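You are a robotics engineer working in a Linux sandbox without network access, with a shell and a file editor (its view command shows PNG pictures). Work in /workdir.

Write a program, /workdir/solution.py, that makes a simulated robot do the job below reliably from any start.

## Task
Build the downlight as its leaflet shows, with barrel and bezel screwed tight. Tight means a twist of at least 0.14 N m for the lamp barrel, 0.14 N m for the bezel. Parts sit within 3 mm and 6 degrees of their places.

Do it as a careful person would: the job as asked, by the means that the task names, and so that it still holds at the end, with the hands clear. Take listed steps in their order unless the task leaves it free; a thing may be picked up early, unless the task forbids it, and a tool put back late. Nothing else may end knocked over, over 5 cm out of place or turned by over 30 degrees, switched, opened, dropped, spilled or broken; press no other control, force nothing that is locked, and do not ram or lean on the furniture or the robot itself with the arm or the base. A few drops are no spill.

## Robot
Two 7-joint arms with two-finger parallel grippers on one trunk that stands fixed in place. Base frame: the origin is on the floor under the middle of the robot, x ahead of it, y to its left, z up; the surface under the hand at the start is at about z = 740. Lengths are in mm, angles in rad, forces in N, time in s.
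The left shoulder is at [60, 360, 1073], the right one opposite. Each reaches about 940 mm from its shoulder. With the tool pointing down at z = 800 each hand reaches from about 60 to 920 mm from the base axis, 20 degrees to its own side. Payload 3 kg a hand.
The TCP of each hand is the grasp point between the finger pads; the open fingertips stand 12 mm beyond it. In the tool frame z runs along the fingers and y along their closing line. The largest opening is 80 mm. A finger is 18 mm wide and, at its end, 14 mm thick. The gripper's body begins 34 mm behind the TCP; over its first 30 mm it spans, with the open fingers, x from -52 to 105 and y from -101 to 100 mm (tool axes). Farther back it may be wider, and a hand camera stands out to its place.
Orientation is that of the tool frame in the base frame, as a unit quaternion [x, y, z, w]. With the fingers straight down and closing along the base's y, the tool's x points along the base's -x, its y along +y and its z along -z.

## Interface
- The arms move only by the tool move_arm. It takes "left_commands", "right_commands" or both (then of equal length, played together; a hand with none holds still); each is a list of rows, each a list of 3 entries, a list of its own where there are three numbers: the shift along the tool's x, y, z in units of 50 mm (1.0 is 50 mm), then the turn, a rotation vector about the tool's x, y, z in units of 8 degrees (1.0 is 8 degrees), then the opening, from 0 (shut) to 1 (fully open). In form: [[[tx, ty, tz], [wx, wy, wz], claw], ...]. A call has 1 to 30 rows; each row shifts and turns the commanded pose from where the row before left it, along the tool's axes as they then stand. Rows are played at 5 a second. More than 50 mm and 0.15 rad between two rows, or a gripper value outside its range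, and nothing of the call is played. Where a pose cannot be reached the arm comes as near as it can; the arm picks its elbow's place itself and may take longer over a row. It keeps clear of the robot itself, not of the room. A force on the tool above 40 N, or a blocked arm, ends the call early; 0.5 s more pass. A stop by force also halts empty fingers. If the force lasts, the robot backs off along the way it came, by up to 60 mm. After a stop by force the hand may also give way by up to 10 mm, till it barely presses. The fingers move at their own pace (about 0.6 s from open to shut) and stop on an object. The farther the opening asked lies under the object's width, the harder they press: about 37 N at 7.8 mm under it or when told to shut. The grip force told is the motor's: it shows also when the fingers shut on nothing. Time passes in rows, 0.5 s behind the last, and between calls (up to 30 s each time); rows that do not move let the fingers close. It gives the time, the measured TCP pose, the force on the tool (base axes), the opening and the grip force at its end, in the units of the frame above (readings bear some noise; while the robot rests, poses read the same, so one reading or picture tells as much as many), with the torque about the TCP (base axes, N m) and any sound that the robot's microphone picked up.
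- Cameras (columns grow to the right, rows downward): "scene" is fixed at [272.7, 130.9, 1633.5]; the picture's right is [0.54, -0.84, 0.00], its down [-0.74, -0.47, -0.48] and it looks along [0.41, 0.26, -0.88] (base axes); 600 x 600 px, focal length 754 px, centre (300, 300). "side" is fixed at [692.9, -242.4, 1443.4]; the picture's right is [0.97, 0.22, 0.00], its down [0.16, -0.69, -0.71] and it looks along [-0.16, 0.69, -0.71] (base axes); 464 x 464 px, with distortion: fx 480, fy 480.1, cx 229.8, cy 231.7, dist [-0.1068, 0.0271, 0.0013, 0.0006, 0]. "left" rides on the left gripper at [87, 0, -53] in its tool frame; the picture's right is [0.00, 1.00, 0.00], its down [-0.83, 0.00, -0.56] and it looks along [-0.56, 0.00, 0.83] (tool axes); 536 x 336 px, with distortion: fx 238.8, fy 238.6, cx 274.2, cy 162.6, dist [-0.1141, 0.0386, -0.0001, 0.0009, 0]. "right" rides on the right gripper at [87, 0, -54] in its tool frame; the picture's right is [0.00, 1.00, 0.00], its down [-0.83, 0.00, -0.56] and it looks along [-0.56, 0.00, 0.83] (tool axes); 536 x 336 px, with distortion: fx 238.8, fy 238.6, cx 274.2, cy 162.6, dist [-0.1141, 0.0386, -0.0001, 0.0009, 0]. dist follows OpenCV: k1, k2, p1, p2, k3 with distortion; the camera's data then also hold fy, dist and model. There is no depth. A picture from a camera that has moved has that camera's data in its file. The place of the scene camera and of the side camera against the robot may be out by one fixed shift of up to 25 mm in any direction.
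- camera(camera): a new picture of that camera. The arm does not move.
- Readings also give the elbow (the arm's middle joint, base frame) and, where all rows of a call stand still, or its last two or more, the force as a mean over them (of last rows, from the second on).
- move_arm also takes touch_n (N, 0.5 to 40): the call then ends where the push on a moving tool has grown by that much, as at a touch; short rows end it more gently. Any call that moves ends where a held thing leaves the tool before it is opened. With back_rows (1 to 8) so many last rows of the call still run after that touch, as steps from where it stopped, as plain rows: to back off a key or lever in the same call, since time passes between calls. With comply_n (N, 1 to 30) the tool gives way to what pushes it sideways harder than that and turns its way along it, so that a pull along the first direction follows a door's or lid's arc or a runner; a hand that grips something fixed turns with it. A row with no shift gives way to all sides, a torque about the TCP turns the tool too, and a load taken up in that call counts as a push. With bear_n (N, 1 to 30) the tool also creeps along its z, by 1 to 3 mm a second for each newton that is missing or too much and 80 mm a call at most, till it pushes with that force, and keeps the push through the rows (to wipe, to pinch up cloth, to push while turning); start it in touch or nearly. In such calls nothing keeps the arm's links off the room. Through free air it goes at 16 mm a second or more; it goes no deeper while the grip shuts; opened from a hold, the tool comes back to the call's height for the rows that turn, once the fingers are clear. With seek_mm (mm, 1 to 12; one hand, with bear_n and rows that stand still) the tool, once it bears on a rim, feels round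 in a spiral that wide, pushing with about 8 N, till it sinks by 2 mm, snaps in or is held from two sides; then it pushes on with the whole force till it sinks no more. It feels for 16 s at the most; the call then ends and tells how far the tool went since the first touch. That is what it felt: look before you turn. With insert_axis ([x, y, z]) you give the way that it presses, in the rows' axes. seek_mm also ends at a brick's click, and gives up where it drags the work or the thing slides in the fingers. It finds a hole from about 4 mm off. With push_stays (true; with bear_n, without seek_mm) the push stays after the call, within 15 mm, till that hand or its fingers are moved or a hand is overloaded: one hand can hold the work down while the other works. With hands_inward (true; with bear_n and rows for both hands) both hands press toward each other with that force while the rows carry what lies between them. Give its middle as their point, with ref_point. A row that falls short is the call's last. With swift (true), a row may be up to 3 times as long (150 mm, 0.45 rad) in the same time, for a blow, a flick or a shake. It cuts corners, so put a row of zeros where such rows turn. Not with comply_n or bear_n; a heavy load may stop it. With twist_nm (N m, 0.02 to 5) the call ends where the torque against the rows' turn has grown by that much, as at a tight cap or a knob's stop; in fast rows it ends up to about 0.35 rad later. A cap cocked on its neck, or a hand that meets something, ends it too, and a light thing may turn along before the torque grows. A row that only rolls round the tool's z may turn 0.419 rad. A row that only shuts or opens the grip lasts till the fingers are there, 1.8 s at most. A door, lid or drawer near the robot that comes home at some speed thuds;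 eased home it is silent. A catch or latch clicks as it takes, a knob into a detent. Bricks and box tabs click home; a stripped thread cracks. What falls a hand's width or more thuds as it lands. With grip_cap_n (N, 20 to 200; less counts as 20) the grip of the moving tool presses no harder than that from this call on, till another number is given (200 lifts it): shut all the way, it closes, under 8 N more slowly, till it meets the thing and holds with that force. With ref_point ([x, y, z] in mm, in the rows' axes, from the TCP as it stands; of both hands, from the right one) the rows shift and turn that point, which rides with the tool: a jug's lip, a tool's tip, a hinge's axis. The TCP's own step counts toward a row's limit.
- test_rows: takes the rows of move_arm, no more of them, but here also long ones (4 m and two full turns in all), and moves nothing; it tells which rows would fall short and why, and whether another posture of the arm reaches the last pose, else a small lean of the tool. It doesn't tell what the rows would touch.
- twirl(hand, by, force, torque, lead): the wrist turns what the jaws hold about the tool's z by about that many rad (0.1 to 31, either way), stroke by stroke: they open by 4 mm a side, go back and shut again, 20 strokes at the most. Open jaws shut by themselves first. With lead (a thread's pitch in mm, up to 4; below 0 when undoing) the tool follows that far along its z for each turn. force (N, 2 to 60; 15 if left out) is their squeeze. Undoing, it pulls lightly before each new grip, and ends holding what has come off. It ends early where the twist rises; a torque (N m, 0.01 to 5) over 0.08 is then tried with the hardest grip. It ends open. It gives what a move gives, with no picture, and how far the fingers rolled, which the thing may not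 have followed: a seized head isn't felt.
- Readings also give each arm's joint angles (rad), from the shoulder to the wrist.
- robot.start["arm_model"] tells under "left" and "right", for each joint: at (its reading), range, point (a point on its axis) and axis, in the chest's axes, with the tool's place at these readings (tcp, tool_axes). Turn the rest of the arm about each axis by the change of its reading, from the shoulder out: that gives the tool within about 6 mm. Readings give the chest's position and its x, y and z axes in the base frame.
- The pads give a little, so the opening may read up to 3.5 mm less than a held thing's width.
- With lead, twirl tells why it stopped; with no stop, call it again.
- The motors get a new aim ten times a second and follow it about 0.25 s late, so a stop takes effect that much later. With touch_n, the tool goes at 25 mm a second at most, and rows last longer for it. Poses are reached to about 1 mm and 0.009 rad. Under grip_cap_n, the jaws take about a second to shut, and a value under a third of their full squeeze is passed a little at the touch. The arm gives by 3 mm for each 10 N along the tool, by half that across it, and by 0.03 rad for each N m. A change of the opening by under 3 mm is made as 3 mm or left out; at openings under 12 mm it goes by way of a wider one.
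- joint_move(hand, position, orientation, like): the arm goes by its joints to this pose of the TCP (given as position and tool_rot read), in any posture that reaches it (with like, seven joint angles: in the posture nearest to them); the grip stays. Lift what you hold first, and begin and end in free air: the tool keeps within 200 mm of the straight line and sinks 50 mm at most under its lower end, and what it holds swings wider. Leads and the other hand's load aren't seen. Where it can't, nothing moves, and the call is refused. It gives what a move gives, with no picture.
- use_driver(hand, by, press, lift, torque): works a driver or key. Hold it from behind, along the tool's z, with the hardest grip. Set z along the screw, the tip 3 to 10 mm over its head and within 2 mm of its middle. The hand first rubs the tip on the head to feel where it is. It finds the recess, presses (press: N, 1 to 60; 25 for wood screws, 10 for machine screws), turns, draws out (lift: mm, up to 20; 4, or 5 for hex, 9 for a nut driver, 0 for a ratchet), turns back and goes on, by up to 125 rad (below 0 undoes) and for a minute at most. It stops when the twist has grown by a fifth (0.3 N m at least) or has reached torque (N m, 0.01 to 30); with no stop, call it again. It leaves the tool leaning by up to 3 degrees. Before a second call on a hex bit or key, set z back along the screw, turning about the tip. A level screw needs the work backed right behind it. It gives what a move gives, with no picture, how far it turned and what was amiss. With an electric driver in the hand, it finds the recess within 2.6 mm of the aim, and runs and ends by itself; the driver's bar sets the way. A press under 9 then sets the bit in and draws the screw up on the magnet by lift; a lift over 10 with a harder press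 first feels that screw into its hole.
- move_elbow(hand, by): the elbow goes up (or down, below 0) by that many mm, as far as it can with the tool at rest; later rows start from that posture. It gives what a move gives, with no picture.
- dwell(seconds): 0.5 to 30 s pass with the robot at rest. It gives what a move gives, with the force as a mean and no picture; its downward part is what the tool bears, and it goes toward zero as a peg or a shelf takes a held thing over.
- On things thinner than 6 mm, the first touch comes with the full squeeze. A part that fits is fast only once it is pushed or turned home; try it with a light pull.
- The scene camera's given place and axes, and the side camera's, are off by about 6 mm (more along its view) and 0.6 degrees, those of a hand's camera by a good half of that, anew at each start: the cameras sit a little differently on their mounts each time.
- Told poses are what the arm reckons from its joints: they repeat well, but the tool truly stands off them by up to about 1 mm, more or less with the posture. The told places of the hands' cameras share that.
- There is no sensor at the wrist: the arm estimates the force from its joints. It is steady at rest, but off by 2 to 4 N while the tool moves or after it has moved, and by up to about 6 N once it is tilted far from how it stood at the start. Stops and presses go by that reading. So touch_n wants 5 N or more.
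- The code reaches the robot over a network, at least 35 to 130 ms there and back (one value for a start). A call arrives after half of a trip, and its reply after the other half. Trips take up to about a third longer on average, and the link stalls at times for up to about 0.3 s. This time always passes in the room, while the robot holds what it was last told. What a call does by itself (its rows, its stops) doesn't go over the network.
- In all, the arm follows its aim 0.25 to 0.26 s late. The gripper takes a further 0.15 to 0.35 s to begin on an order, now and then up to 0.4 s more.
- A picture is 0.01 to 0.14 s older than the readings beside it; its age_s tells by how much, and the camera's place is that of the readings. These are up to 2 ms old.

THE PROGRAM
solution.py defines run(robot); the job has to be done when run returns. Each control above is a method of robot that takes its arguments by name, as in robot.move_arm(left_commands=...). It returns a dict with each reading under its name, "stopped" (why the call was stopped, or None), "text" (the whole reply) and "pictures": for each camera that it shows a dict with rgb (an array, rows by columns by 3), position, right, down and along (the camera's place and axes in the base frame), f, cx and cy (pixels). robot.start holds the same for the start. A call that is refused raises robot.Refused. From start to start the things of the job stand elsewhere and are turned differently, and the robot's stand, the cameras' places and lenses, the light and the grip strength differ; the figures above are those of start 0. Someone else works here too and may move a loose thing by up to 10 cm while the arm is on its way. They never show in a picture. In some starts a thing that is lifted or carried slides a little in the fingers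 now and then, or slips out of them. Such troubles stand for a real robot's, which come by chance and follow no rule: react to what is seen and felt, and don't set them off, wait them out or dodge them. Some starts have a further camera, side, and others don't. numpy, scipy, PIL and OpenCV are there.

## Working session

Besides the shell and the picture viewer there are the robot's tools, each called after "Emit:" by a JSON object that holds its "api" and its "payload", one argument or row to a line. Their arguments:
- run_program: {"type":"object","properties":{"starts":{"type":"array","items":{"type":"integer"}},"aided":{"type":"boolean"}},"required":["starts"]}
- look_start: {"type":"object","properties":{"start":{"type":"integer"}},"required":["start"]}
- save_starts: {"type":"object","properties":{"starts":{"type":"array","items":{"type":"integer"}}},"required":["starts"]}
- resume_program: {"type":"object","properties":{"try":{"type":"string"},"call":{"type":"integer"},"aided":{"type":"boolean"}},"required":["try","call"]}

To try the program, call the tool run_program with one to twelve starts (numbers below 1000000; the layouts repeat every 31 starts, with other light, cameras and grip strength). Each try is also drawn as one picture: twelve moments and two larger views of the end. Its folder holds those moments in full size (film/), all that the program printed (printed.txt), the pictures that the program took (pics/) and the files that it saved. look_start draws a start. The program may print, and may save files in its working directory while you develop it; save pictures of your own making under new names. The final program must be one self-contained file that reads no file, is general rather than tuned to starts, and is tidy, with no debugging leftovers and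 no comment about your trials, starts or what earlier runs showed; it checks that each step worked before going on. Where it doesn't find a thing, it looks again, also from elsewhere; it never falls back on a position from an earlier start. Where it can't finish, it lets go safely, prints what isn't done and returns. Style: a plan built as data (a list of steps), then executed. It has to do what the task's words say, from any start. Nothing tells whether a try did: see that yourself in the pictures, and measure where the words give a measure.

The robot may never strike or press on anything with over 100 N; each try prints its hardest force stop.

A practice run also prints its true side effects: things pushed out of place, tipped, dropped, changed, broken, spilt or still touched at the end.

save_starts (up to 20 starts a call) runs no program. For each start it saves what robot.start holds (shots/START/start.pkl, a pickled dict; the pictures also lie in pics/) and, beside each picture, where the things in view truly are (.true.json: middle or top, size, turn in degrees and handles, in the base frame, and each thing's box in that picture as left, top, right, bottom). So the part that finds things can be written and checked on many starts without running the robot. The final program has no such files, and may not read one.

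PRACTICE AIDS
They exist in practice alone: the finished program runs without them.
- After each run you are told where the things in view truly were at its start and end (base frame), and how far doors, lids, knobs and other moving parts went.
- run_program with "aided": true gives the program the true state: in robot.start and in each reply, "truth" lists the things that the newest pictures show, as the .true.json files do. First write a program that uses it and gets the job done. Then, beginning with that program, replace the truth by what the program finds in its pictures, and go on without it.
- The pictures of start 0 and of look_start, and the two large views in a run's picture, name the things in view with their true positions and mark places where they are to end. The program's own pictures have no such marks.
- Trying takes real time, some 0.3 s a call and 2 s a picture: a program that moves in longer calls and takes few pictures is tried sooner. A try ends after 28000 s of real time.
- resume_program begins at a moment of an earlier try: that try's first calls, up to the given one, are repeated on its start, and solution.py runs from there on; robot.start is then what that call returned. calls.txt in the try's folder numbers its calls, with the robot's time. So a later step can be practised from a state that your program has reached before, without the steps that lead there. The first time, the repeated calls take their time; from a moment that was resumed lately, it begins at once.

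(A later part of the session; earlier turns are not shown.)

```bash
cd /workdir && for d in runs/03[3-9]* runs/04[0-2]*; do [ -f $d/out.txt ] && grep -q '^tighten' $d/out.txt && echo "$(basename $d): $(grep '^tighten' $d/out.txt | awk '{printf "%s:%s(%s,%s°) ", $2,$3,$4,$5}')"; done; cat exp_rev.py
```

```text
037_start1: 25:0.295(0.014,39°) 25:0.257(0.014,42°) 
037_start16: 25:0.273(0.108,37°) 25:0.1(0.211,42°) 27:0.166(0.172,48°) 29:0.254(0.138,0°) 
037_start17: 25:0.253(-0.025,37°) 25:0.189(-0.01,40°) 
037_start18: 25:0.212(0.106,38°) 25:0.236(0.081,36°) 
037_start19: 25:0.237(0.074,38°) 25:0.155(0.171,42°) 27:0.281(0.086,0°) 
037_start20: 25:0.238(0.204,38°) 25:0.175(0.151,40°) 27:0.267(0.158,48°) 
037_start22: 25:0.14(0.151,39°) 27:0.16(0.176,49°) 29:0.367(0.117,49°) 25:0.185(0.146,49°) 
037_start23: 25:0.183(0.024,37°) 25:0.212(-0.011,37°) 
040_start24: 25:0.302(-0.078,38°) 25:0.24(-0.028,38°) 
040_start25: 25:0.252(0.215,38°) 25:0.301(0.14,47°) 
040_start26: 25:0.234(-0.152,38°) 25:0.236(-0.174,37°) 
040_start27: 25:0.226(-0.024,40°) 25:0.192(0.01,38°) 
040_start28: 25:0.209(0.165,41°) 25:0.161(0.203,35°) 27:0.337(0.159,49°) 
040_start29: 25:0.216(0.024,38°) 25:0.18(0.068,39°) 27:0.292(0.009,49°) 
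040_start3: 25:0.267(-0.226,39°) 25:0.193(-0.18,41°) 
040_start30: 25:0.228(-0.005,38°) 25:0.265(0.003,48°) 
040_start8: 25:0.259(0.05,37°) 25:0.197(0.017,45°) 
042_start100: 25:0.239(0.022,38°) 25:0.247(-0.022,39°) 
042_start103: 25:0.19(0.075,41°) 25:0.26(0.07,36°) 
042_start107: 25:0.2(-0.101,38°) 25:0.252(-0.119,49°) 


def run(robot):
    b = Builder.__new__(Builder)
    b.hand = hand = Hand(robot)
    hand.opening = hand.width
    b.eye, b.creep = Eye(hand), np.zeros(3)

    def truth():
        b.eye.look()
        return {t["name"]: t for t in _log[-1]["truth"]}

    T = truth()
    done = "bezel" in T and T["bezel"]["centre"][2] > 800
    b.crown = BEZEL_FIT.crown if done else BARREL_FIT.crown
    hand.jaws(36 if done else 28.8)
    for push in (8, 11, 14, 17, 20, 24, 28):
        b.lamp = Place(at_height(T["heat sink"]["centre"], 81.3 if done else 66))
        yaw = hand.yaw
        hand.glide(b.lamp.top + 60 * UP, yaw=yaw - 40)
        b.stroke(push, [-5] * 8)
        hand.glide(b.lamp.top + 85 * UP + 15 * heading(yaw), yaw=yaw)
        T = truth()
        y = [T[n]["yaw"] for n in ("heat sink", "lamp barrel") + ("bezel",) * done]
        builtins.print("push", push, "sink", y[0], "relative", wrap(np.diff(y)))
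```

View /workdir/runs/045_start120/film.png

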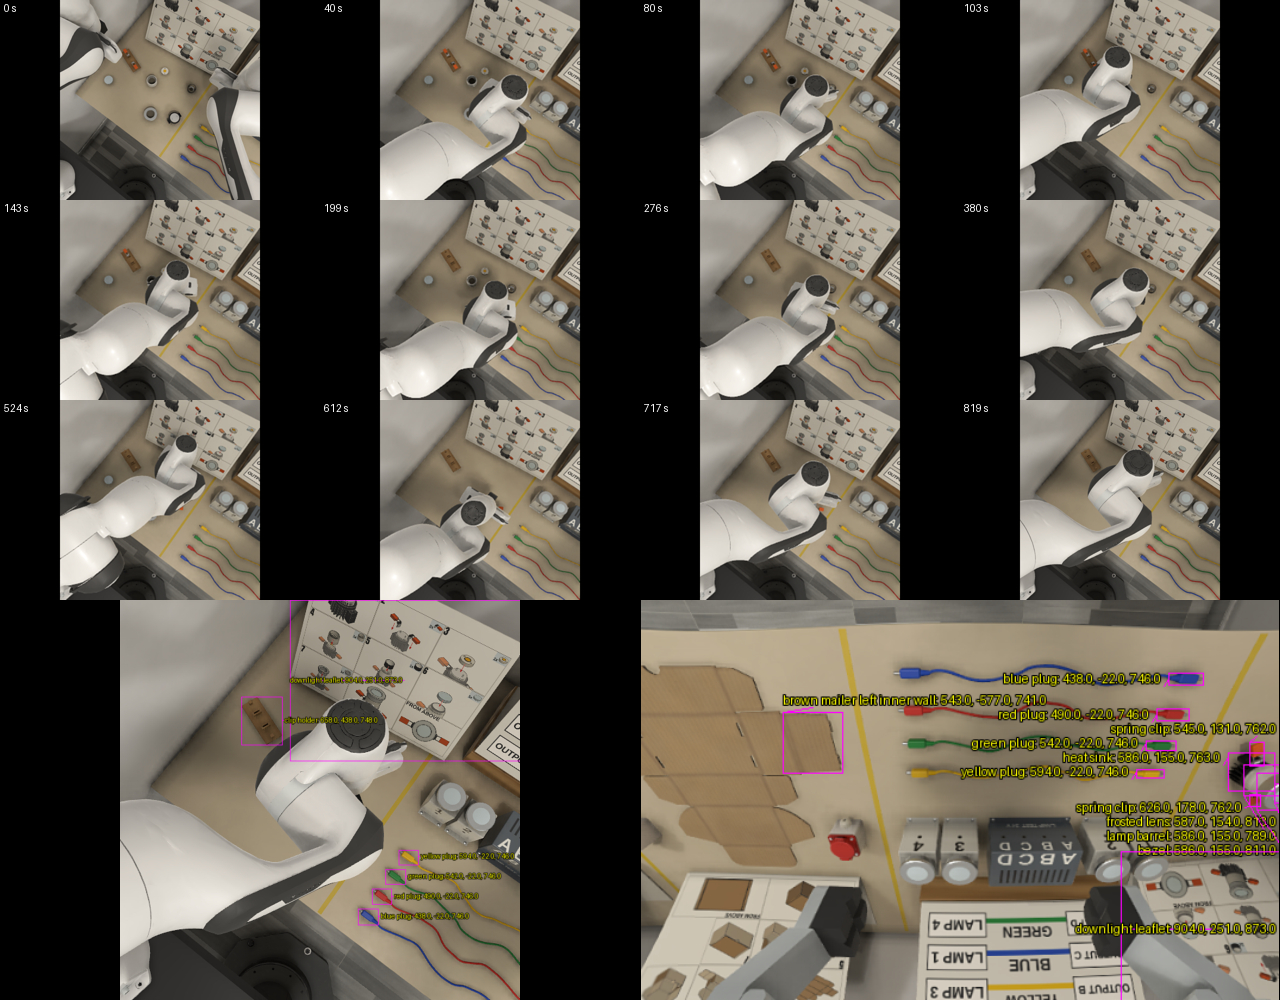

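Emit:
{"api": "run_program", "payload": {
  "starts": [122,123,124,125,126,127,128,129,130,131,132,133]
}}

```text
start 122: the program ran to its end; ended at 1247 s after 1038 calls; force stops 0; side effects: none; picture: runs/046_start122/film.png
truly, at the start (base frame, mm): heat sink middle [699.0, 374.0, 763.0], turned -85.0 degrees; led module middle [751.0, 139.0, 744.0], turned 98.0 degrees; spring clip middle [785.0, 346.0, 754.0], turned -87.0 degrees; spring clip middle [782.0, 422.0, 754.0], turned 93.0 degrees; reflector middle [588.0, 343.0, 750.0], turned -137.0 degrees; frosted lens middle [764.0, 235.0, 746.0], turned -83.0 degrees; lamp barrel middle [557.0, 237.0, 757.0], turned 118.0 degrees; bezel middle [648.0, 474.0, 750.0], turned 122.0 degrees; blue plug middle [538.0, -22.0, 746.0], turned 90.0 degrees; red plug middle [590.0, -22.0, 746.0], turned 90.0 degrees; green plug middle [642.0, -22.0, 746.0], turned 90.0 degrees; yellow plug middle [694.0, -22.0, 746.0], turned 90.0 degrees
truly, at the end (base frame, mm): heat sink middle [703.0, 299.0, 763.0], turned 37.0 degrees; led module middle [703.0, 299.0, 784.0], turned -144.0 degrees; spring clip middle [666.0, 272.0, 762.0], turned -143.0 degrees; spring clip middle [741.0, 327.0, 762.0], turned 37.0 degrees; reflector middle [703.0, 299.0, 800.0], turned 76.0 degrees; frosted lens middle [703.0, 298.0, 813.0], turned 131.0 degrees; lamp barrel middle [703.0, 299.0, 789.0], turned -27.0 degrees; bezel middle [703.0, 299.0, 811.0], turned -22.0 degrees; clip holder middle [789.0, 381.0, 748.0], turned -81.0 degrees; downlight leaflet middle [981.0, 243.0, 873.0], turned -97.0 degrees; yellow plug middle [694.0, -22.0, 746.0], turned 90.0 degrees; green plug middle [642.0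, -22.0, 746.0], turned 90.0 degrees; red plug middle [590.0, -22.0, 746.0], turned 90.0 degrees; blue plug middle [538.0, -22.0, 746.0], turned 90.0 degrees
Step 1: look the table over.
Step 2: calibrate the hand's camera.
Step 3: give the heat sink room.
Step 4: put the first clip in.
Step 5: put the second clip in.
Step 6: set the LED module on its pins.
Step 7: set the barrel on.
  Looking again: the barrel slips out of the fingers.
  Looking again: the barrel slips out of the fingers.
Step 8: screw the barrel tight.
  Twist of 0.24 N m under a push of 25 N.
Step 9: put the reflector in.
Step 10: lay the lens on.
Step 11: set the bezel on.
  Looking again: the bezel slips out of the fingers.
Step 12: screw the bezel tight.
  Twist of 0.20 N m under a push of 25 N.
The downlight is built.

start 123: the program ran to its end; ended at 824 s after 732 calls; force stops 0; side effects: none; picture: runs/046_start123/film.png
truly, at the start (base frame, mm): heat sink middle [509.0, 160.0, 763.0], turned -104.0 degrees; led module middle [674.0, 197.0, 744.0], turned -75.0 degrees; spring clip middle [752.0, 274.0, 754.0], turned -99.0 degrees; spring clip middle [764.0, 350.0, 754.0], turned 81.0 degrees; reflector middle [660.0, 96.0, 750.0], turned 74.0 degrees; frosted lens middle [566.0, 307.0, 746.0], turned -63.0 degrees; lamp barrel middle [501.0, 445.0, 757.0], turned -85.0 degrees; bezel middle [716.0, 479.0, 750.0], turned -158.0 degrees; blue plug middle [488.0, 28.0, 746.0], turned 90.0 degrees; red plug middle [540.0, 28.0, 746.0], turned 90.0 degrees; green plug middle [592.0, 28.0, 746.0], turned 90.0 degrees; clip holder middle [758.0, 312.0, 748.0], turned -99.0 degrees; yellow plug middle [644.0, 28.0, 746.0], turned 90.0 degrees
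truly, at the end (base frame, mm): heat sink middle [527.0, 207.0, 763.0], turned 115.0 degrees; led module middle [526.0, 207.0, 784.0], turned 114.0 degrees; spring clip middle [546.0, 164.0, 762.0], turned -65.0 degrees; spring clip middle [507.0, 249.0, 762.0], turned 115.0 degrees; reflector middle [526.0, 206.0, 800.0], turned -22.0 degrees; frosted lens middle [526.0, 207.0, 813.0], turned -159.0 degrees; lamp barrel middle [527.0, 207.0, 789.0], turned 90.0 degrees; bezel middle [527.0, 207.0, 811.0], turned 106.0 degrees; red plug middle [540.0, 28.0, 746.0], turned 90.0 degrees; blue plug middle [488.0, 28.0, 746.0], turned 90.0 degrees; green plug middle [592.0, 28.0, 746.0], turned 90.0 degrees; yellow plug middle [644.0, 28.0, 746.0], turned 90.0 degrees; clip holder middle [758.0, 311.0, 748.0], turned -100.0 degrees; downlight leaflet middle [925.0, 343.0, 873.0], turned -94.0 degrees; brown mailer left inner wall middle [593.0, -527.0, 741.0], turned to 0.0 degrees (shut 90.0, open 0.0)
truly, parts that move: brown mailer left inner wall turns from 90 (shut) to 0 (open) degrees: 0 at the start, 0 to 0 on the way, 0 at the end
Step 1: look the table over.
Step 2: calibrate the hand's camera.
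Step 3: give the heat sink room.
Step 4: put the first clip in.
Step 5: put the second clip in.
Step 6: set the LED module on its pins.
Step 7: set the barrel on.
Step 8: screw the barrel tight.
  Twist of 0.25 N m under a push of 25 N.
Step 9: put the reflector in.
Step 10: lay the lens on.
Step 11: set the bezel on.
Step 12: screw the bezel tight.
  Twist of 0.23 N m under a push of 25 N.
The downlight is built.

start 124: the program ran to its end; ended at 510 s after 522 calls; force stops 0; side effects: none; picture: runs/046_start124/film.png
truly, at the start (base frame, mm): heat sink middle [665.0, 473.0, 763.0], turned 162.0 degrees; led module middle [472.0, 288.0, 744.0], turned 71.0 degrees; spring clip middle [652.0, 325.0, 754.0], turned -87.0 degrees; spring clip middle [649.0, 402.0, 754.0], turned 93.0 degrees; reflector middle [666.0, 232.0, 750.0], turned 140.0 degrees; frosted lens middle [565.0, 97.0, 746.0], turned -16.0 degrees; lamp barrel middle [508.0, 489.0, 757.0], turned 157.0 degrees; bezel middle [575.0, 291.0, 750.0], turned 90.0 degrees; blue plug middle [388.0, -22.0, 746.0], turned 90.0 degrees; red plug middle [440.0, -22.0, 746.0], turned 90.0 degrees; green plug middle [492.0, -22.0, 746.0], turned 90.0 degrees; yellow plug middle [544.0, -22.0, 746.0], turned 90.0 degrees; clip holder middle [651.0, 363.0, 748.0], turned -87.0 degrees
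truly, at the end (base frame, mm): heat sink middle [435.0, 374.0, 763.0], turned 58.0 degrees; led module middle [435.0, 374.0, 784.0], turned 57.0 degrees; spring clip middle [460.0, 414.0, 762.0], turned 58.0 degrees; spring clip middle [411.0, 335.0, 762.0], turned -122.0 degrees; reflector middle [666.0, 232.0, 750.0], turned 140.0 degrees; frosted lens middle [565.0, 97.0, 746.0], turned -16.0 degrees; lamp barrel middle [448.0, 215.0, 757.0], turned 126.0 degrees; bezel middle [575.0, 291.0, 750.0], turned 90.0 degrees; clip holder middle [651.0, 363.0, 748.0], turned -87.0 degrees; red plug middle [440.0, -22.0, 746.0], turned 90.0 degrees; green plug middle [492.0, -22.0, 746.0], turned 90.0 degrees; blue plug middle [388.0, -22.0, 746.0], turned 90.0 degrees; yellow plug middle [544.0, -22.0, 746.0], turned 90.0 degrees; downlight leaflet middle [832.0, 265.0, 873.0], turned -91.0 degrees; brown mailer left inner wall middle [493.0, -577.0, 741.0], turned to 0.0 degrees (shut 90.0, open 0.0); socket lid middle [672.0, -555.0, 794.0], turned to -0.0 degrees (shut 0.0, open 115.0)
truly, parts that move: socket lid turns from 0 (shut) to 115 (open) degrees: -0 at the start, -0 to -0 on the way, -0 at the end; brown mailer left inner wall turns from 90 (shut) to 0 (open) degrees: 0 at the start, 0 to 0 on the way, 0 at the end
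Step 1: look the table over.
Step 2: calibrate the hand's camera.
Step 3: give the heat sink room.
Step 4: put the first clip in.
Step 5: put the second clip in.
  Looking again: the second clip does not go on as it is held.
Step 6: set the LED module on its pins.
Step 7: set the barrel on.
Stopped: no clear way for the arm. Not done: set the barrel on; screw the barrel tight; put the reflector in; lay the lens on; set the bezel on; screw the bezel tight.

start 125: the program ran to its end; ended at 818 s after 748 calls; force stops 0; side effects: none; picture: runs/046_start125/film.png
truly, at the start (base frame, mm): heat sink middle [562.0, 192.0, 763.0], turned -54.0 degrees; led module middle [585.0, 308.0, 744.0], turned -151.0 degrees; spring clip middle [750.0, 498.0, 754.0], turned -63.0 degrees; spring clip middle [715.0, 567.0, 754.0], turned 117.0 degrees; reflector middle [519.0, 330.0, 750.0], turned 87.0 degrees; frosted lens middle [775.0, 351.0, 746.0], turned -76.0 degrees; lamp barrel middle [634.0, 445.0, 757.0], turned -132.0 degrees; bezel middle [782.0, 256.0, 750.0], turned -163.0 degrees; red plug middle [590.0, 78.0, 746.0], turned 90.0 degrees; green plug middle [642.0, 78.0, 746.0], turned 90.0 degrees; blue plug middle [538.0, 78.0, 746.0], turned 90.0 degrees; yellow plug middle [694.0, 78.0, 746.0], turned 90.0 degrees
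truly, at the end (base frame, mm): heat sink middle [699.0, 258.0, 763.0], turned -16.0 degrees; led module middle [699.0, 258.0, 784.0], turned -18.0 degrees; spring clip middle [654.0, 271.0, 762.0], turned 164.0 degrees; spring clip middle [743.0, 245.0, 762.0], turned -16.0 degrees; reflector middle [698.0, 258.0, 800.0], turned -110.0 degrees; frosted lens middle [698.0, 258.0, 813.0], turned 87.0 degrees; lamp barrel middle [699.0, 258.0, 789.0], turned -70.0 degrees; bezel middle [699.0, 258.0, 811.0], turned -1.0 degrees; yellow plug middle [694.0, 78.0, 746.0], turned 90.0 degrees; green plug middle [642.0, 78.0, 746.0], turned 90.0 degrees; red plug middle [590.0, 78.0, 746.0], turned 90.0 degrees; blue plug middle [538.0, 78.0, 746.0], turned 90.0 degrees; clip holder middle [732.0, 532.0, 748.0], turned -63.0 degrees; downlight leaflet middle [1006.0, 375.0, 873.0], turned -83.0 degrees; brown mailer left inner wall middle [643.0, -477.0, 741.0], turned to 0.0 degrees (shut 90.0, open 0.0); brown mailer left front ear middle [556.0, -566.0, 741.0], turned to -0.0 degrees (shut 90.0, open 0.0)
truly, parts that move: brown mailer left inner wall turns from 90 (shut) to 0 (open) degrees: 0 at the start, 0 to 0 on the way, 0 at the end; brown mailer left wall top turns from 90 (shut) to 0 (open) degrees: 0 at the start, 0 to 0 on the way, 0 at the end; brown mailer left front ear turns from 90 (shut) to 0 (open) degrees: -0 at the start, -0 to -0 on the way, -0 at the end
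Step 1: look the table over.
Step 2: calibrate the hand's camera.
Step 3: give the heat sink room.
Step 4: put the first clip in.
Step 5: put the second clip in.
Step 6: set the LED module on its pins.
  Looking again: the LED module slips out of the fingers.
Step 7: set the barrel on.
  Looking again: the barrel is not where it was.
Step 8: screw the barrel tight.
  Twist of 0.19 N m under a push of 25 N.
Step 9: put the reflector in.
Step 10: lay the lens on.
Step 11: set the bezel on.
Step 12: screw the bezel tight.
  Twist of 0.17 N m under a push of 25 N.
  Twist of 0.21 N m under a push of 27 N.
The downlight is built.

start 126: the program ran to its end; ended at 750 s after 729 calls; force stops 0; side effects: none; picture: runs/046_start126/film.png
truly, at the start (base frame, mm): heat sink middle [635.0, 306.0, 763.0], turned -150.0 degrees; led module middle [641.0, 227.0, 744.0], turned 75.0 degrees; spring clip middle [778.0, 339.0, 754.0], turned -57.0 degrees; spring clip middle [737.0, 404.0, 754.0], turned 123.0 degrees; reflector middle [607.0, 58.0, 750.0], turned 119.0 degrees; frosted lens middle [735.0, 174.0, 746.0], turned -84.0 degrees; lamp barrel middle [492.0, 272.0, 757.0], turned 101.0 degrees; bezel middle [708.0, 76.0, 750.0], turned 153.0 degrees; red plug middle [540.0, -22.0, 746.0], turned 90.0 degrees; blue plug middle [488.0, -22.0, 746.0], turned 90.0 degrees; green plug middle [592.0, -22.0, 746.0], turned 90.0 degrees; yellow plug middle [644.0, -22.0, 746.0], turned 90.0 degrees; clip holder middle [758.0, 371.0, 748.0], turned -57.0 degrees
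truly, at the end (base frame, mm): heat sink middle [650.0, 296.0, 763.0], turned -16.0 degrees; led module middle [649.0, 296.0, 784.0], turned 162.0 degrees; spring clip middle [694.0, 282.0, 762.0], turned -16.0 degrees; spring clip middle [605.0, 309.0, 762.0], turned 164.0 degrees; reflector middle [650.0, 295.0, 800.0], turned 24.0 degrees; frosted lens middle [649.0, 295.0, 813.0], turned -177.0 degrees; lamp barrel middle [650.0, 296.0, 789.0], turned -126.0 degrees; bezel middle [650.0, 296.0, 811.0], turned 59.0 degrees; clip holder middle [758.0, 371.0, 748.0], turned -58.0 degrees; downlight leaflet middle [960.0, 278.0, 873.0], turned -89.0 degrees; yellow plug middle [644.0, -22.0, 746.0], turned 90.0 degrees; green plug middle [592.0, -22.0, 746.0], turned 90.0 degrees; red plug middle [540.0, -22.0, 746.0], turned 90.0 degrees; blue plug middle [488.0, -22.0, 746.0], turned 90.0 degrees
Step 1: look the table over.
Step 2: calibrate the hand's camera.
Step 3: give the heat sink room.
Step 4: put the first clip in.
Step 5: put the second clip in.
Step 6: set the LED module on its pins.
Step 7: set the barrel on.
Step 8: screw the barrel tight.
  Twist of 0.12 N m under a push of 25 N.
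  Twist of 0.33 N m under a push of 27 N.
Step 9: put the reflector in.
Step 10: lay the lens on.
Step 11: set the bezel on.
Step 12: screw the bezel tight.
  Twist of 0.21 N m under a push of 25 N.
The downlight is built.

start 127: the program ran to its end; ended at 788 s after 710 calls; force stops 0; side effects: none; picture: runs/046_start127/film.png
truly, at the start (base frame, mm): heat sink middle [501.0, 361.0, 763.0], turned 11.0 degrees; led module middle [420.0, 363.0, 744.0], turned 168.0 degrees; spring clip middle [597.0, 288.0, 754.0], turned -87.0 degrees; spring clip middle [593.0, 365.0, 754.0], turned 93.0 degrees; reflector middle [450.0, 197.0, 750.0], turned -122.0 degrees; frosted lens middle [470.0, 515.0, 746.0], turned 8.0 degrees; lamp barrel middle [602.0, 479.0, 757.0], turned 57.0 degrees; bezel middle [698.0, 318.0, 750.0], turned -75.0 degrees; red plug middle [490.0, 28.0, 746.0], turned 90.0 degrees; blue plug middle [438.0, 28.0, 746.0], turned 90.0 degrees; green plug middle [542.0, 28.0, 746.0], turned 90.0 degrees; yellow plug middle [594.0, 28.0, 746.0], turned 90.0 degrees; clip holder middle [595.0, 326.0, 748.0], turned -87.0 degrees
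truly, at the end (base frame, mm): heat sink middle [521.0, 305.0, 763.0], turned -156.0 degrees; led module middle [521.0, 305.0, 784.0], turned -157.0 degrees; spring clip middle [564.0, 324.0, 762.0], turned 24.0 degrees; spring clip middle [479.0, 287.0, 762.0], turned -156.0 degrees; reflector middle [521.0, 305.0, 800.0], turned 91.0 degrees; frosted lens middle [521.0, 305.0, 813.0], turned -140.0 degrees; lamp barrel middle [521.0, 305.0, 789.0], turned 172.0 degrees; bezel middle [521.0, 305.0, 811.0], turned 136.0 degrees; clip holder middle [596.0, 327.0, 748.0], turned -87.0 degrees; green plug middle [542.0, 28.0, 746.0], turned 90.0 degrees; red plug middle [490.0, 28.0, 746.0], turned 90.0 degrees; yellow plug middle [594.0, 28.0, 746.0], turned 90.0 degrees; blue plug middle [438.0, 28.0, 746.0], turned 90.0 degrees; downlight leaflet middle [926.0, 334.0, 873.0], turned -74.0 degrees; brown mailer left inner wall middle [543.0, -527.0, 741.0], turned to 0.0 degrees (shut 90.0, open 0.0); brown mailer left wall top middle [543.0, -564.0, 741.0], turned to 0.0 degrees (shut 90.0, open 0.0)
truly, parts that move: socket lid turns from 0 (shut) to 115 (open) degrees: -0 at the start, -0 to -0 on the way, -0 at the end; brown mailer left inner wall turns from 90 (shut) to 0 (open) degrees: 0 at the start, 0 to 0 on the way, 0 at the end; brown mailer left wall top turns from 90 (shut) to 0 (open) degrees: 0 at the start, 0 to 0 on the way, 0 at the end
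Step 1: look the table over.
Step 2: calibrate the hand's camera.
Step 3: give the heat sink room.
Step 4: put the first clip in.
Step 5: put the second clip in.
Step 6: set the LED module on its pins.
Step 7: set the barrel on.
Step 8: screw the barrel tight.
  Twist of 0.23 N m under a push of 25 N.
Step 9: put the reflector in.
  Looking again: the reflector is not where it was.
Step 10: lay the lens on.
Step 11: set the bezel on.
Step 12: screw the bezel tight.
  Twist of 0.30 N m under a push of 25 N.
The downlight is built.

start 128: the program ran to its end; ended at 770 s after 711 calls; force stops 0; side effects: none; picture: runs/046_start128/film.png
truly, at the start (base frame, mm): heat sink middle [341.0, 242.0, 763.0], turned 131.0 degrees; led module middle [527.0, 622.0, 744.0], turned 165.0 degrees; spring clip middle [537.0, 477.0, 754.0], turned -90.0 degrees; spring clip middle [537.0, 554.0, 754.0], turned 90.0 degrees; reflector middle [402.0, 557.0, 750.0], turned 74.0 degrees; frosted lens middle [619.0, 511.0, 746.0], turned 30.0 degrees; lamp barrel middle [587.0, 281.0, 757.0], turned -70.0 degrees; bezel middle [424.0, 391.0, 750.0], turned -156.0 degrees; clip holder middle [537.0, 515.0, 748.0], turned -90.0 degrees; yellow plug middle [494.0, 128.0, 746.0], turned 90.0 degrees; green plug middle [442.0, 128.0, 746.0], turned 90.0 degrees; red plug middle [390.0, 128.0, 746.0], turned 90.0 degrees; blue plug middle [338.0, 128.0, 746.0], turned 90.0 degrees; wiring chart middle [857.0, -65.0, 933.0], turned -90.0 degrees; downlight leaflet middle [803.0, 432.0, 873.0], turned -90.0 degrees
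truly, at the end (base frame, mm): heat sink middle [532.0, 312.0, 763.0], turned -142.0 degrees; led module middle [532.0, 312.0, 784.0], turned -144.0 degrees; spring clip middle [496.0, 283.0, 762.0], turned -142.0 degrees; spring clip middle [569.0, 340.0, 762.0], turned 38.0 degrees; reflector middle [532.0, 312.0, 800.0], turned -66.0 degrees; frosted lens middle [532.0, 313.0, 813.0], turned -112.0 degrees; lamp barrel middle [532.0, 312.0, 789.0], turned 57.0 degrees; bezel middle [532.0, 312.0, 811.0], turned 63.0 degrees; clip holder middle [537.0, 515.0, 748.0], turned -90.0 degrees; yellow plug middle [494.0, 128.0, 746.0], turned 90.0 degrees; green plug middle [442.0, 128.0, 746.0], turned 90.0 degrees; downlight leaflet middle [803.0, 432.0, 873.0], turned -90.0 degrees; red plug middle [390.0, 128.0, 746.0], turned 90.0 degrees; blue plug middle [338.0, 128.0, 746.0], turned 90.0 degrees; socket lid middle [622.0, -405.0, 794.0], turned to -0.0 degrees (shut 0.0, open 115.0); brown mailer left inner wall middle [443.0, -427.0, 741.0], turned to 0.0 degrees (shut 90.0, open 0.0)
truly, parts that move: socket lid turns from 0 (shut) to 115 (open) degrees: -0 at the start, -0 to -0 on the way, -0 at the end; brown mailer left inner wall turns from 90 (shut) to 0 (open) degrees: 0 at the start, 0 to 0 on the way, 0 at the end
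Step 1: look the table over.
Step 2: calibrate the hand's camera.
Step 3: give the heat sink room.
Step 4: put the first clip in.
Step 5: put the second clip in.
Step 6: set the LED module on its pins.
Step 7: set the barrel on.
Step 8: screw the barrel tight.
  Twist of 0.23 N m under a push of 25 N.
Step 9: put the reflector in.
Step 10: lay the lens on.
Step 11: set the bezel on.
Step 12: screw the bezel tight.
  Twist of 0.20 N m under a push of 25 N.
The downlight is built.

start 129: the program ran to its end; ended at 803 s after 706 calls; force stops 0; side effects: none; picture: runs/046_start129/film.png
truly, at the start (base frame, mm): heat sink middle [718.0, 216.0, 763.0], turned 11.0 degrees; led module middle [795.0, 221.0, 744.0], turned 16.0 degrees; spring clip middle [666.0, 287.0, 754.0], turned -103.0 degrees; spring clip middle [684.0, 362.0, 754.0], turned 77.0 degrees; reflector middle [549.0, 185.0, 750.0], turned -49.0 degrees; frosted lens middle [522.0, 345.0, 746.0], turned -11.0 degrees; lamp barrel middle [675.0, 138.0, 757.0], turned -15.0 degrees; bezel middle [768.0, 128.0, 750.0], turned 106.0 degrees; blue plug middle [538.0, -22.0, 746.0], turned 90.0 degrees; red plug middle [590.0, -22.0, 746.0], turned 90.0 degrees; green plug middle [642.0, -22.0, 746.0], turned 90.0 degrees; clip holder middle [675.0, 325.0, 748.0], turned -103.0 degrees
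truly, at the end (base frame, mm): heat sink middle [767.0, 294.0, 763.0], turned -172.0 degrees; led module middle [766.0, 294.0, 784.0], turned -174.0 degrees; spring clip middle [721.0, 288.0, 762.0], turned -172.0 degrees; spring clip middle [813.0, 301.0, 762.0], turned 8.0 degrees; reflector middle [766.0, 295.0, 800.0], turned 174.0 degrees; frosted lens middle [767.0, 295.0, 813.0], turned -146.0 degrees; lamp barrel middle [767.0, 294.0, 789.0], turned 117.0 degrees; bezel middle [767.0, 294.0, 811.0], turned -32.0 degrees; clip holder middle [675.0, 325.0, 748.0], turned -103.0 degrees; downlight leaflet middle [1001.0, 243.0, 873.0], turned -96.0 degrees; yellow plug middle [694.0, -22.0, 746.0], turned 90.0 degrees; green plug middle [642.0, -22.0, 746.0], turned 90.0 degrees; red plug middle [590.0, -22.0, 746.0], turned 90.0 degrees; blue plug middle [538.0, -22.0, 746.0], turned 90.0 degrees
Step 1: look the table over.
Step 2: calibrate the hand's camera.
Step 3: give the heat sink room.
Step 4: put the first clip in.
Step 5: put the second clip in.
Step 6: set the LED module on its pins.
Step 7: set the barrel on.
Step 8: screw the barrel tight.
  Twist of 0.25 N m under a push of 25 N.
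Step 9: put the reflector in.
Step 10: lay the lens on.
Step 11: set the bezel on.
Step 12: screw the bezel tight.
  Twist of 0.24 N m under a push of 25 N.
The downlight is built.

start 130: the program ran to its end; ended at 871 s after 804 calls; force stops 1, the hardest at 40 N; side effects: none; picture: runs/046_start130/film.png
truly, at the start (base frame, mm): heat sink middle [659.0, 207.0, 763.0], turned 32.0 degrees; led module middle [583.0, 387.0, 744.0], turned -53.0 degrees; spring clip middle [807.0, 320.0, 754.0], turned -120.0 degrees; spring clip middle [845.0, 386.0, 754.0], turned 60.0 degrees; reflector middle [642.0, 67.0, 750.0], turned 177.0 degrees; frosted lens middle [835.0, 81.0, 746.0], turned -151.0 degrees; lamp barrel middle [707.0, 332.0, 757.0], turned -127.0 degrees; bezel middle [788.0, 164.0, 750.0], turned 170.0 degrees; blue plug middle [588.0, -22.0, 746.0], turned 90.0 degrees; red plug middle [640.0, -22.0, 746.0], turned 90.0 degrees; green plug middle [692.0, -22.0, 746.0], turned 90.0 degrees
truly, at the end (base frame, mm): heat sink middle [656.0, 211.0, 763.0], turned -106.0 degrees; led module middle [657.0, 210.0, 784.0], turned -105.0 degrees; spring clip middle [644.0, 166.0, 762.0], turned -106.0 degrees; spring clip middle [668.0, 255.0, 762.0], turned 74.0 degrees; reflector middle [656.0, 211.0, 800.0], turned 89.0 degrees; frosted lens middle [657.0, 211.0, 813.0], turned 110.0 degrees; lamp barrel middle [656.0, 211.0, 789.0], turned 94.0 degrees; bezel middle [656.0, 211.0, 815.0], turned 113.0 degrees; clip holder middle [827.0, 354.0, 748.0], turned -120.0 degrees; red plug middle [640.0, -22.0, 746.0], turned 90.0 degrees; green plug middle [692.0, -22.0, 746.0], turned 90.0 degrees; blue plug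 middle [588.0, -22.0, 746.0], turned 90.0 degrees; yellow plug middle [744.0, -22.0, 746.0], turned 90.0 degrees; downlight leaflet middle [1021.0, 229.0, 873.0], turned -91.0 degrees
Step 1: look the table over.
Step 2: calibrate the hand's camera.
Step 3: give the heat sink room.
Step 4: put the first clip in.
Step 5: put the second clip in.
Step 6: set the LED module on its pins.
Step 7: set the barrel on.
Step 8: screw the barrel tight.
  Twist of 0.27 N m under a push of 25 N.
Step 9: put the reflector in.
Step 10: lay the lens on.
Step 11: set the bezel on.
  Looking again: the bezel is not where it was.
Step 12: screw the bezel tight.
Stopped: the ring does not screw down. Not done: screw the bezel tight.

start 131: the program ran to its end; ended at 723 s after 684 calls; force stops 0; side effects: none; picture: runs/046_start131/film.png
truly, at the start (base frame, mm): heat sink middle [511.0, 74.0, 763.0], turned 85.0 degrees; led module middle [783.0, 183.0, 744.0], turned 84.0 degrees; spring clip middle [746.0, 324.0, 754.0], turned -112.0 degrees; spring clip middle [775.0, 394.0, 754.0], turned 68.0 degrees; reflector middle [583.0, 156.0, 750.0], turned 93.0 degrees; frosted lens middle [774.0, 253.0, 746.0], turned -5.0 degrees; lamp barrel middle [616.0, 301.0, 757.0], turned -152.0 degrees; bezel middle [528.0, 442.0, 750.0], turned -101.0 degrees; green plug middle [592.0, -22.0, 746.0], turned 90.0 degrees; red plug middle [540.0, -22.0, 746.0], turned 90.0 degrees; yellow plug middle [644.0, -22.0, 746.0], turned 90.0 degrees; blue plug middle [488.0, -22.0, 746.0], turned 90.0 degrees
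truly, at the end (base frame, mm): heat sink middle [532.0, 224.0, 763.0], turned -100.0 degrees; led module middle [532.0, 224.0, 784.0], turned -100.0 degrees; spring clip middle [540.0, 270.0, 762.0], turned 80.0 degrees; spring clip middle [524.0, 178.0, 762.0], turned -100.0 degrees; reflector middle [532.0, 224.0, 800.0], turned -9.0 degrees; frosted lens middle [531.0, 224.0, 813.0], turned -106.0 degrees; lamp barrel middle [532.0, 224.0, 789.0], turned 19.0 degrees; bezel middle [532.0, 224.0, 811.0], turned 160.0 degrees; clip holder middle [760.0, 359.0, 748.0], turned -113.0 degrees; red plug middle [540.0, -22.0, 746.0], turned 90.0 degrees; blue plug middle [488.0, -22.0, 746.0], turned 90.0 degrees; green plug middle [592.0, -22.0, 746.0], turned 90.0 degrees; yellow plug middle [644.0, -22.0, 746.0], turned 90.0 degrees; downlight leaflet middle [963.0, 292.0, 873.0], turned -80.0 degrees
Step 1: look the table over.
Step 2: calibrate the hand's camera.
Step 3: give the heat sink room.
Step 4: put the first clip in.
Step 5: put the second clip in.
Step 6: set the LED module on its pins.
Step 7: set the barrel on.
Step 8: screw the barrel tight.
  Twist of 0.24 N m under a push of 25 N.
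Step 9: put the reflector in.
Step 10: lay the lens on.
Step 11: set the bezel on.
Step 12: screw the bezel tight.
  Twist of 0.26 N m under a push of 25 N.
The downlight is built.

start 132: the program ran to its end; ended at 1004 s after 930 calls; force stops 0; side effects: none; picture: runs/046_start132/film.png
truly, at the start (base frame, mm): heat sink middle [607.0, 96.0, 763.0], turned 169.0 degrees; led module middle [486.0, 74.0, 744.0], turned -103.0 degrees; spring clip middle [521.0, 318.0, 754.0], turned -75.0 degrees; spring clip middle [501.0, 392.0, 754.0], turned 105.0 degrees; reflector middle [529.0, 205.0, 750.0], turned -109.0 degrees; frosted lens middle [302.0, 66.0, 746.0], turned -66.0 degrees; lamp barrel middle [298.0, 309.0, 757.0], turned 128.0 degrees; bezel middle [399.0, 140.0, 750.0], turned -167.0 degrees; clip holder middle [511.0, 355.0, 748.0], turned -75.0 degrees; yellow plug middle [444.0, -22.0, 746.0], turned 90.0 degrees; wiring chart middle [807.0, -215.0, 933.0], turned -90.0 degrees; green plug middle [392.0, -22.0, 746.0], turned 90.0 degrees; red plug middle [340.0, -22.0, 746.0], turned 90.0 degrees; downlight leaflet middle [770.0, 286.0, 873.0], turned -86.0 degrees; blue plug middle [288.0, -22.0, 746.0], turned 90.0 degrees
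truly, at the end (base frame, mm): heat sink middle [428.0, 290.0, 763.0], turned -101.0 degrees; led module middle [428.0, 290.0, 784.0], turned 78.0 degrees; spring clip middle [419.0, 244.0, 762.0], turned -101.0 degrees; spring clip middle [437.0, 335.0, 762.0], turned 79.0 degrees; reflector middle [428.0, 290.0, 800.0], turned 165.0 degrees; frosted lens middle [428.0, 291.0, 813.0], turned -156.0 degrees; lamp barrel middle [428.0, 290.0, 789.0], turned -63.0 degrees; bezel middle [428.0, 290.0, 811.0], turned 98.0 degrees; clip holder middle [511.0, 355.0, 748.0], turned -75.0 degrees; downlight leaflet middle [770.0, 286.0, 873.0], turned -86.0 degrees; yellow plug middle [444.0, -22.0, 746.0], turned 90.0 degrees; green plug middle [392.0, -22.0, 746.0], turned 90.0 degrees; red plug middle [340.0, -22.0, 746.0], turned 90.0 degrees; socket lid middle [572.0, -555.0, 794.0], turned to -0.0 degrees (shut 0.0, open 115.0); blue plug middle [288.0, -22.0, 746.0], turned 90.0 degrees; red sample socket middle [568.0, -555.0, 768.0], turned -90.0 degrees
truly, parts that move: brown mailer left inner wall turns from 90 (shut) to 0 (open) degrees: 0 at the start, 0 to 0 on the way, 0 at the end; socket lid turns from 0 (shut) to 115 (open) degrees: -0 at the start, -0 to -0 on the way, -0 at the end
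Step 1: look the table over.
Step 2: calibrate the hand's camera.
Step 3: give the heat sink room.
Step 4: put the first clip in.
Step 5: put the second clip in.
Step 6: set the LED module on its pins.
Step 7: set the barrel on.
Step 8: screw the barrel tight.
  Twist of 0.25 N m under a push of 25 N.
Step 9: put the reflector in.
Step 10: lay the lens on.
Step 11: set the bezel on.
Step 12: screw the bezel tight.
  Twist of 0.20 N m under a push of 25 N.
The downlight is built.

start 133: the program ran to its end; ended at 863 s after 813 calls; force stops 0; side effects: none; picture: runs/046_start133/film.png
truly, at the start (base frame, mm): heat sink middle [634.0, 298.0, 763.0], turned 104.0 degrees; led module middle [503.0, 196.0, 744.0], turned 178.0 degrees; spring clip middle [768.0, 363.0, 754.0], turned -77.0 degrees; spring clip middle [750.0, 438.0, 754.0], turned 103.0 degrees; reflector middle [418.0, 437.0, 750.0], turned -67.0 degrees; frosted lens middle [580.0, 220.0, 746.0], turned -115.0 degrees; lamp barrel middle [578.0, 472.0, 757.0], turned 138.0 degrees; bezel middle [532.0, 111.0, 750.0], turned -170.0 degrees; red plug middle [490.0, 28.0, 746.0], turned 90.0 degrees; blue plug middle [438.0, 28.0, 746.0], turned 90.0 degrees; green plug middle [542.0, 28.0, 746.0], turned 90.0 degrees; yellow plug middle [594.0, 28.0, 746.0], turned 90.0 degrees
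truly, at the end (base frame, mm): heat sink middle [646.0, 286.0, 763.0], turned -82.0 degrees; led module middle [646.0, 286.0, 784.0], turned -83.0 degrees; spring clip middle [652.0, 240.0, 762.0], turned -82.0 degrees; spring clip middle [640.0, 332.0, 762.0], turned 98.0 degrees; reflector middle [646.0, 286.0, 800.0], turned -160.0 degrees; frosted lens middle [647.0, 286.0, 813.0], turned 153.0 degrees; lamp barrel middle [646.0, 286.0, 789.0], turned -47.0 degrees; bezel middle [646.0, 286.0, 811.0], turned 98.0 degrees; clip holder middle [759.0, 401.0, 748.0], turned -77.0 degrees; downlight leaflet middle [912.0, 286.0, 873.0], turned -89.0 degrees; yellow plug middle [594.0, 28.0, 746.0], turned 90.0 degrees; green plug middle [542.0, 28.0, 746.0], turned 90.0 degrees; red plug middle [490.0, 28.0, 746.0], turned 90.0 degrees; blue plug middle [438.0, 28.0, 746.0], turned 90.0 degrees; brown mailer left inner wall middle [543.0, -527.0, 741.0], turned to 0.0 degrees (shut 90.0, open 0.0); brown mailer left wall top middle [543.0, -564.0, 741.0], turned to 0.0 degrees (shut 90.0, open 0.0)
truly, parts that move: socket lid turns from 0 (shut) to 115 (open) degrees: -0 at the start, -0 to -0 on the way, -0 at the end; brown mailer left inner wall turns from 90 (shut) to 0 (open) degrees: 0 at the start, 0 to 0 on the way, 0 at the end; brown mailer left wall top turns from 90 (shut) to 0 (open) degrees: 0 at the start, 0 to 0 on the way, 0 at the end
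Step 1: look the table over.
Step 2: calibrate the hand's camera.
Step 3: give the heat sink room.
Step 4: put the first clip in.
Step 5: put the second clip in.
Step 6: set the LED module on its pins.
Step 7: set the barrel on.
Step 8: screw the barrel tight.
  Twist of 0.29 N m under a push of 25 N.
Step 9: put the reflector in.
  Looking again: the reflector is not where it was.
Step 10: lay the lens on.
Step 11: set the bezel on.
Step 12: screw the bezel tight.
  Twist of 0.26 N m under a push of 25 N.
The downlight is built.
```

```bash
cd /workdir && ls runs/046_start124 runs/046_start124/pics | head -20; tail -42 runs/046_start124/calls.txt | cut -c1-220; echo; grep -n -i 'stop' runs/046_start130/calls.txt | cut -c1-250 | head; cat rect.py
```

```text
runs/046_start124:
calls.txt
film
film.png
pics
printed.txt
solution.py

runs/046_start124/pics:
000_left.json
000_left.png
000_right.json
000_right.png
000_scene.json
000_scene.png
000_side.json
000_side.png
005_left.json
005_left.png
007_left.json
481 464.6 s move_arm
482 465.4 s move_arm
483 465.4 s camera
484 466.6 s move_arm
485 467.8 s move_arm
486 468.9 s joint_move
487 468.9 s camera
488 469.9 s joint_move
489 470.0 s camera
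490 472.3 s move_arm
491 473.9 s joint_move
492 476.0 s joint_move
493 477.9 s joint_move
494 477.9 s camera
495 478.9 s move_arm
496 479.0 s camera
497 479.8 s move_arm
498 483.8 s move_arm
499 484.9 s move_arm
500 486.4 s move_arm
501 486.5 s camera
502 487.7 s move_arm
503 489.2 s move_arm
504 491.1 s joint_move
505 492.8 s joint_move
506 492.9 s camera
507 493.8 s move_arm
508 495.4 s joint_move
509 496.8 s joint_move
510 498.0 s move_arm
511 499.4 s move_arm
512 500.2 s move_arm
513 500.9 s move_arm
514 501.7 s move_arm
515 502.5 s move_arm
516 503.3 s move_arm
517 504.0 s move_arm
518 504.8 s move_arm
519 505.6 s move_arm
520 506.8 s move_arm
521 507.9 s move_arm
522 509.7 s move_arm

# rect.py RUN x y span height [first last] : table-plane crops of the hand pictures of a plain run
import sys,glob,json,cv2,numpy as np,importlib.util
sp=importlib.util.spec_from_file_location('S','final_041.py'); S=importlib.util.module_from_spec(sp); sys.modules['S']=S; sp.loader.exec_module(S)
run,x,y,span,h=sys.argv[1],*map(float,sys.argv[2:6]); a,b=(map(int,sys.argv[6:8]) if len(sys.argv)>6 else (0,1e9))
T=[]
for f in sorted(glob.glob(f'runs/{run}/pics/*_left.json'),key=lambda f:int(f.split('/')[-1].split('_')[0])):
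    n=int(f.split('/')[-1].split('_')[0])
    if not a<=n<=b: continue
    p=json.load(open(f)); p['rgb']=cv2.imread(f[:-4]+'png')
    v=S.View(p,None,80,np.zeros(6)); g=S.grid((x,y),span,span/90,h)[::-1,::-1]; px=v.project(g)
    c=px[90,90]
    if not(20<c[0]<516 and 10<c[1]<326): continue
    im=v.sample(v.rgb,px).astype(np.uint8).copy(); cv2.putText(im,str(n),(3,14),0,.5,(0,0,255),1); cv2.drawMarker(im,(90,90),(255,255,255),0,8); T.append(im)
print(len(T))
if len(T)>32: T=[T[i] for i in np.linspace(0,len(T)-1,32).astype(int)]
while len(T)%8: T.append(T[0]*0)
cv2.imwrite('pics/rect.png',np.vstack([np.hstack(T[i:i+8]) for i in range(0,len(T),8)]))
```

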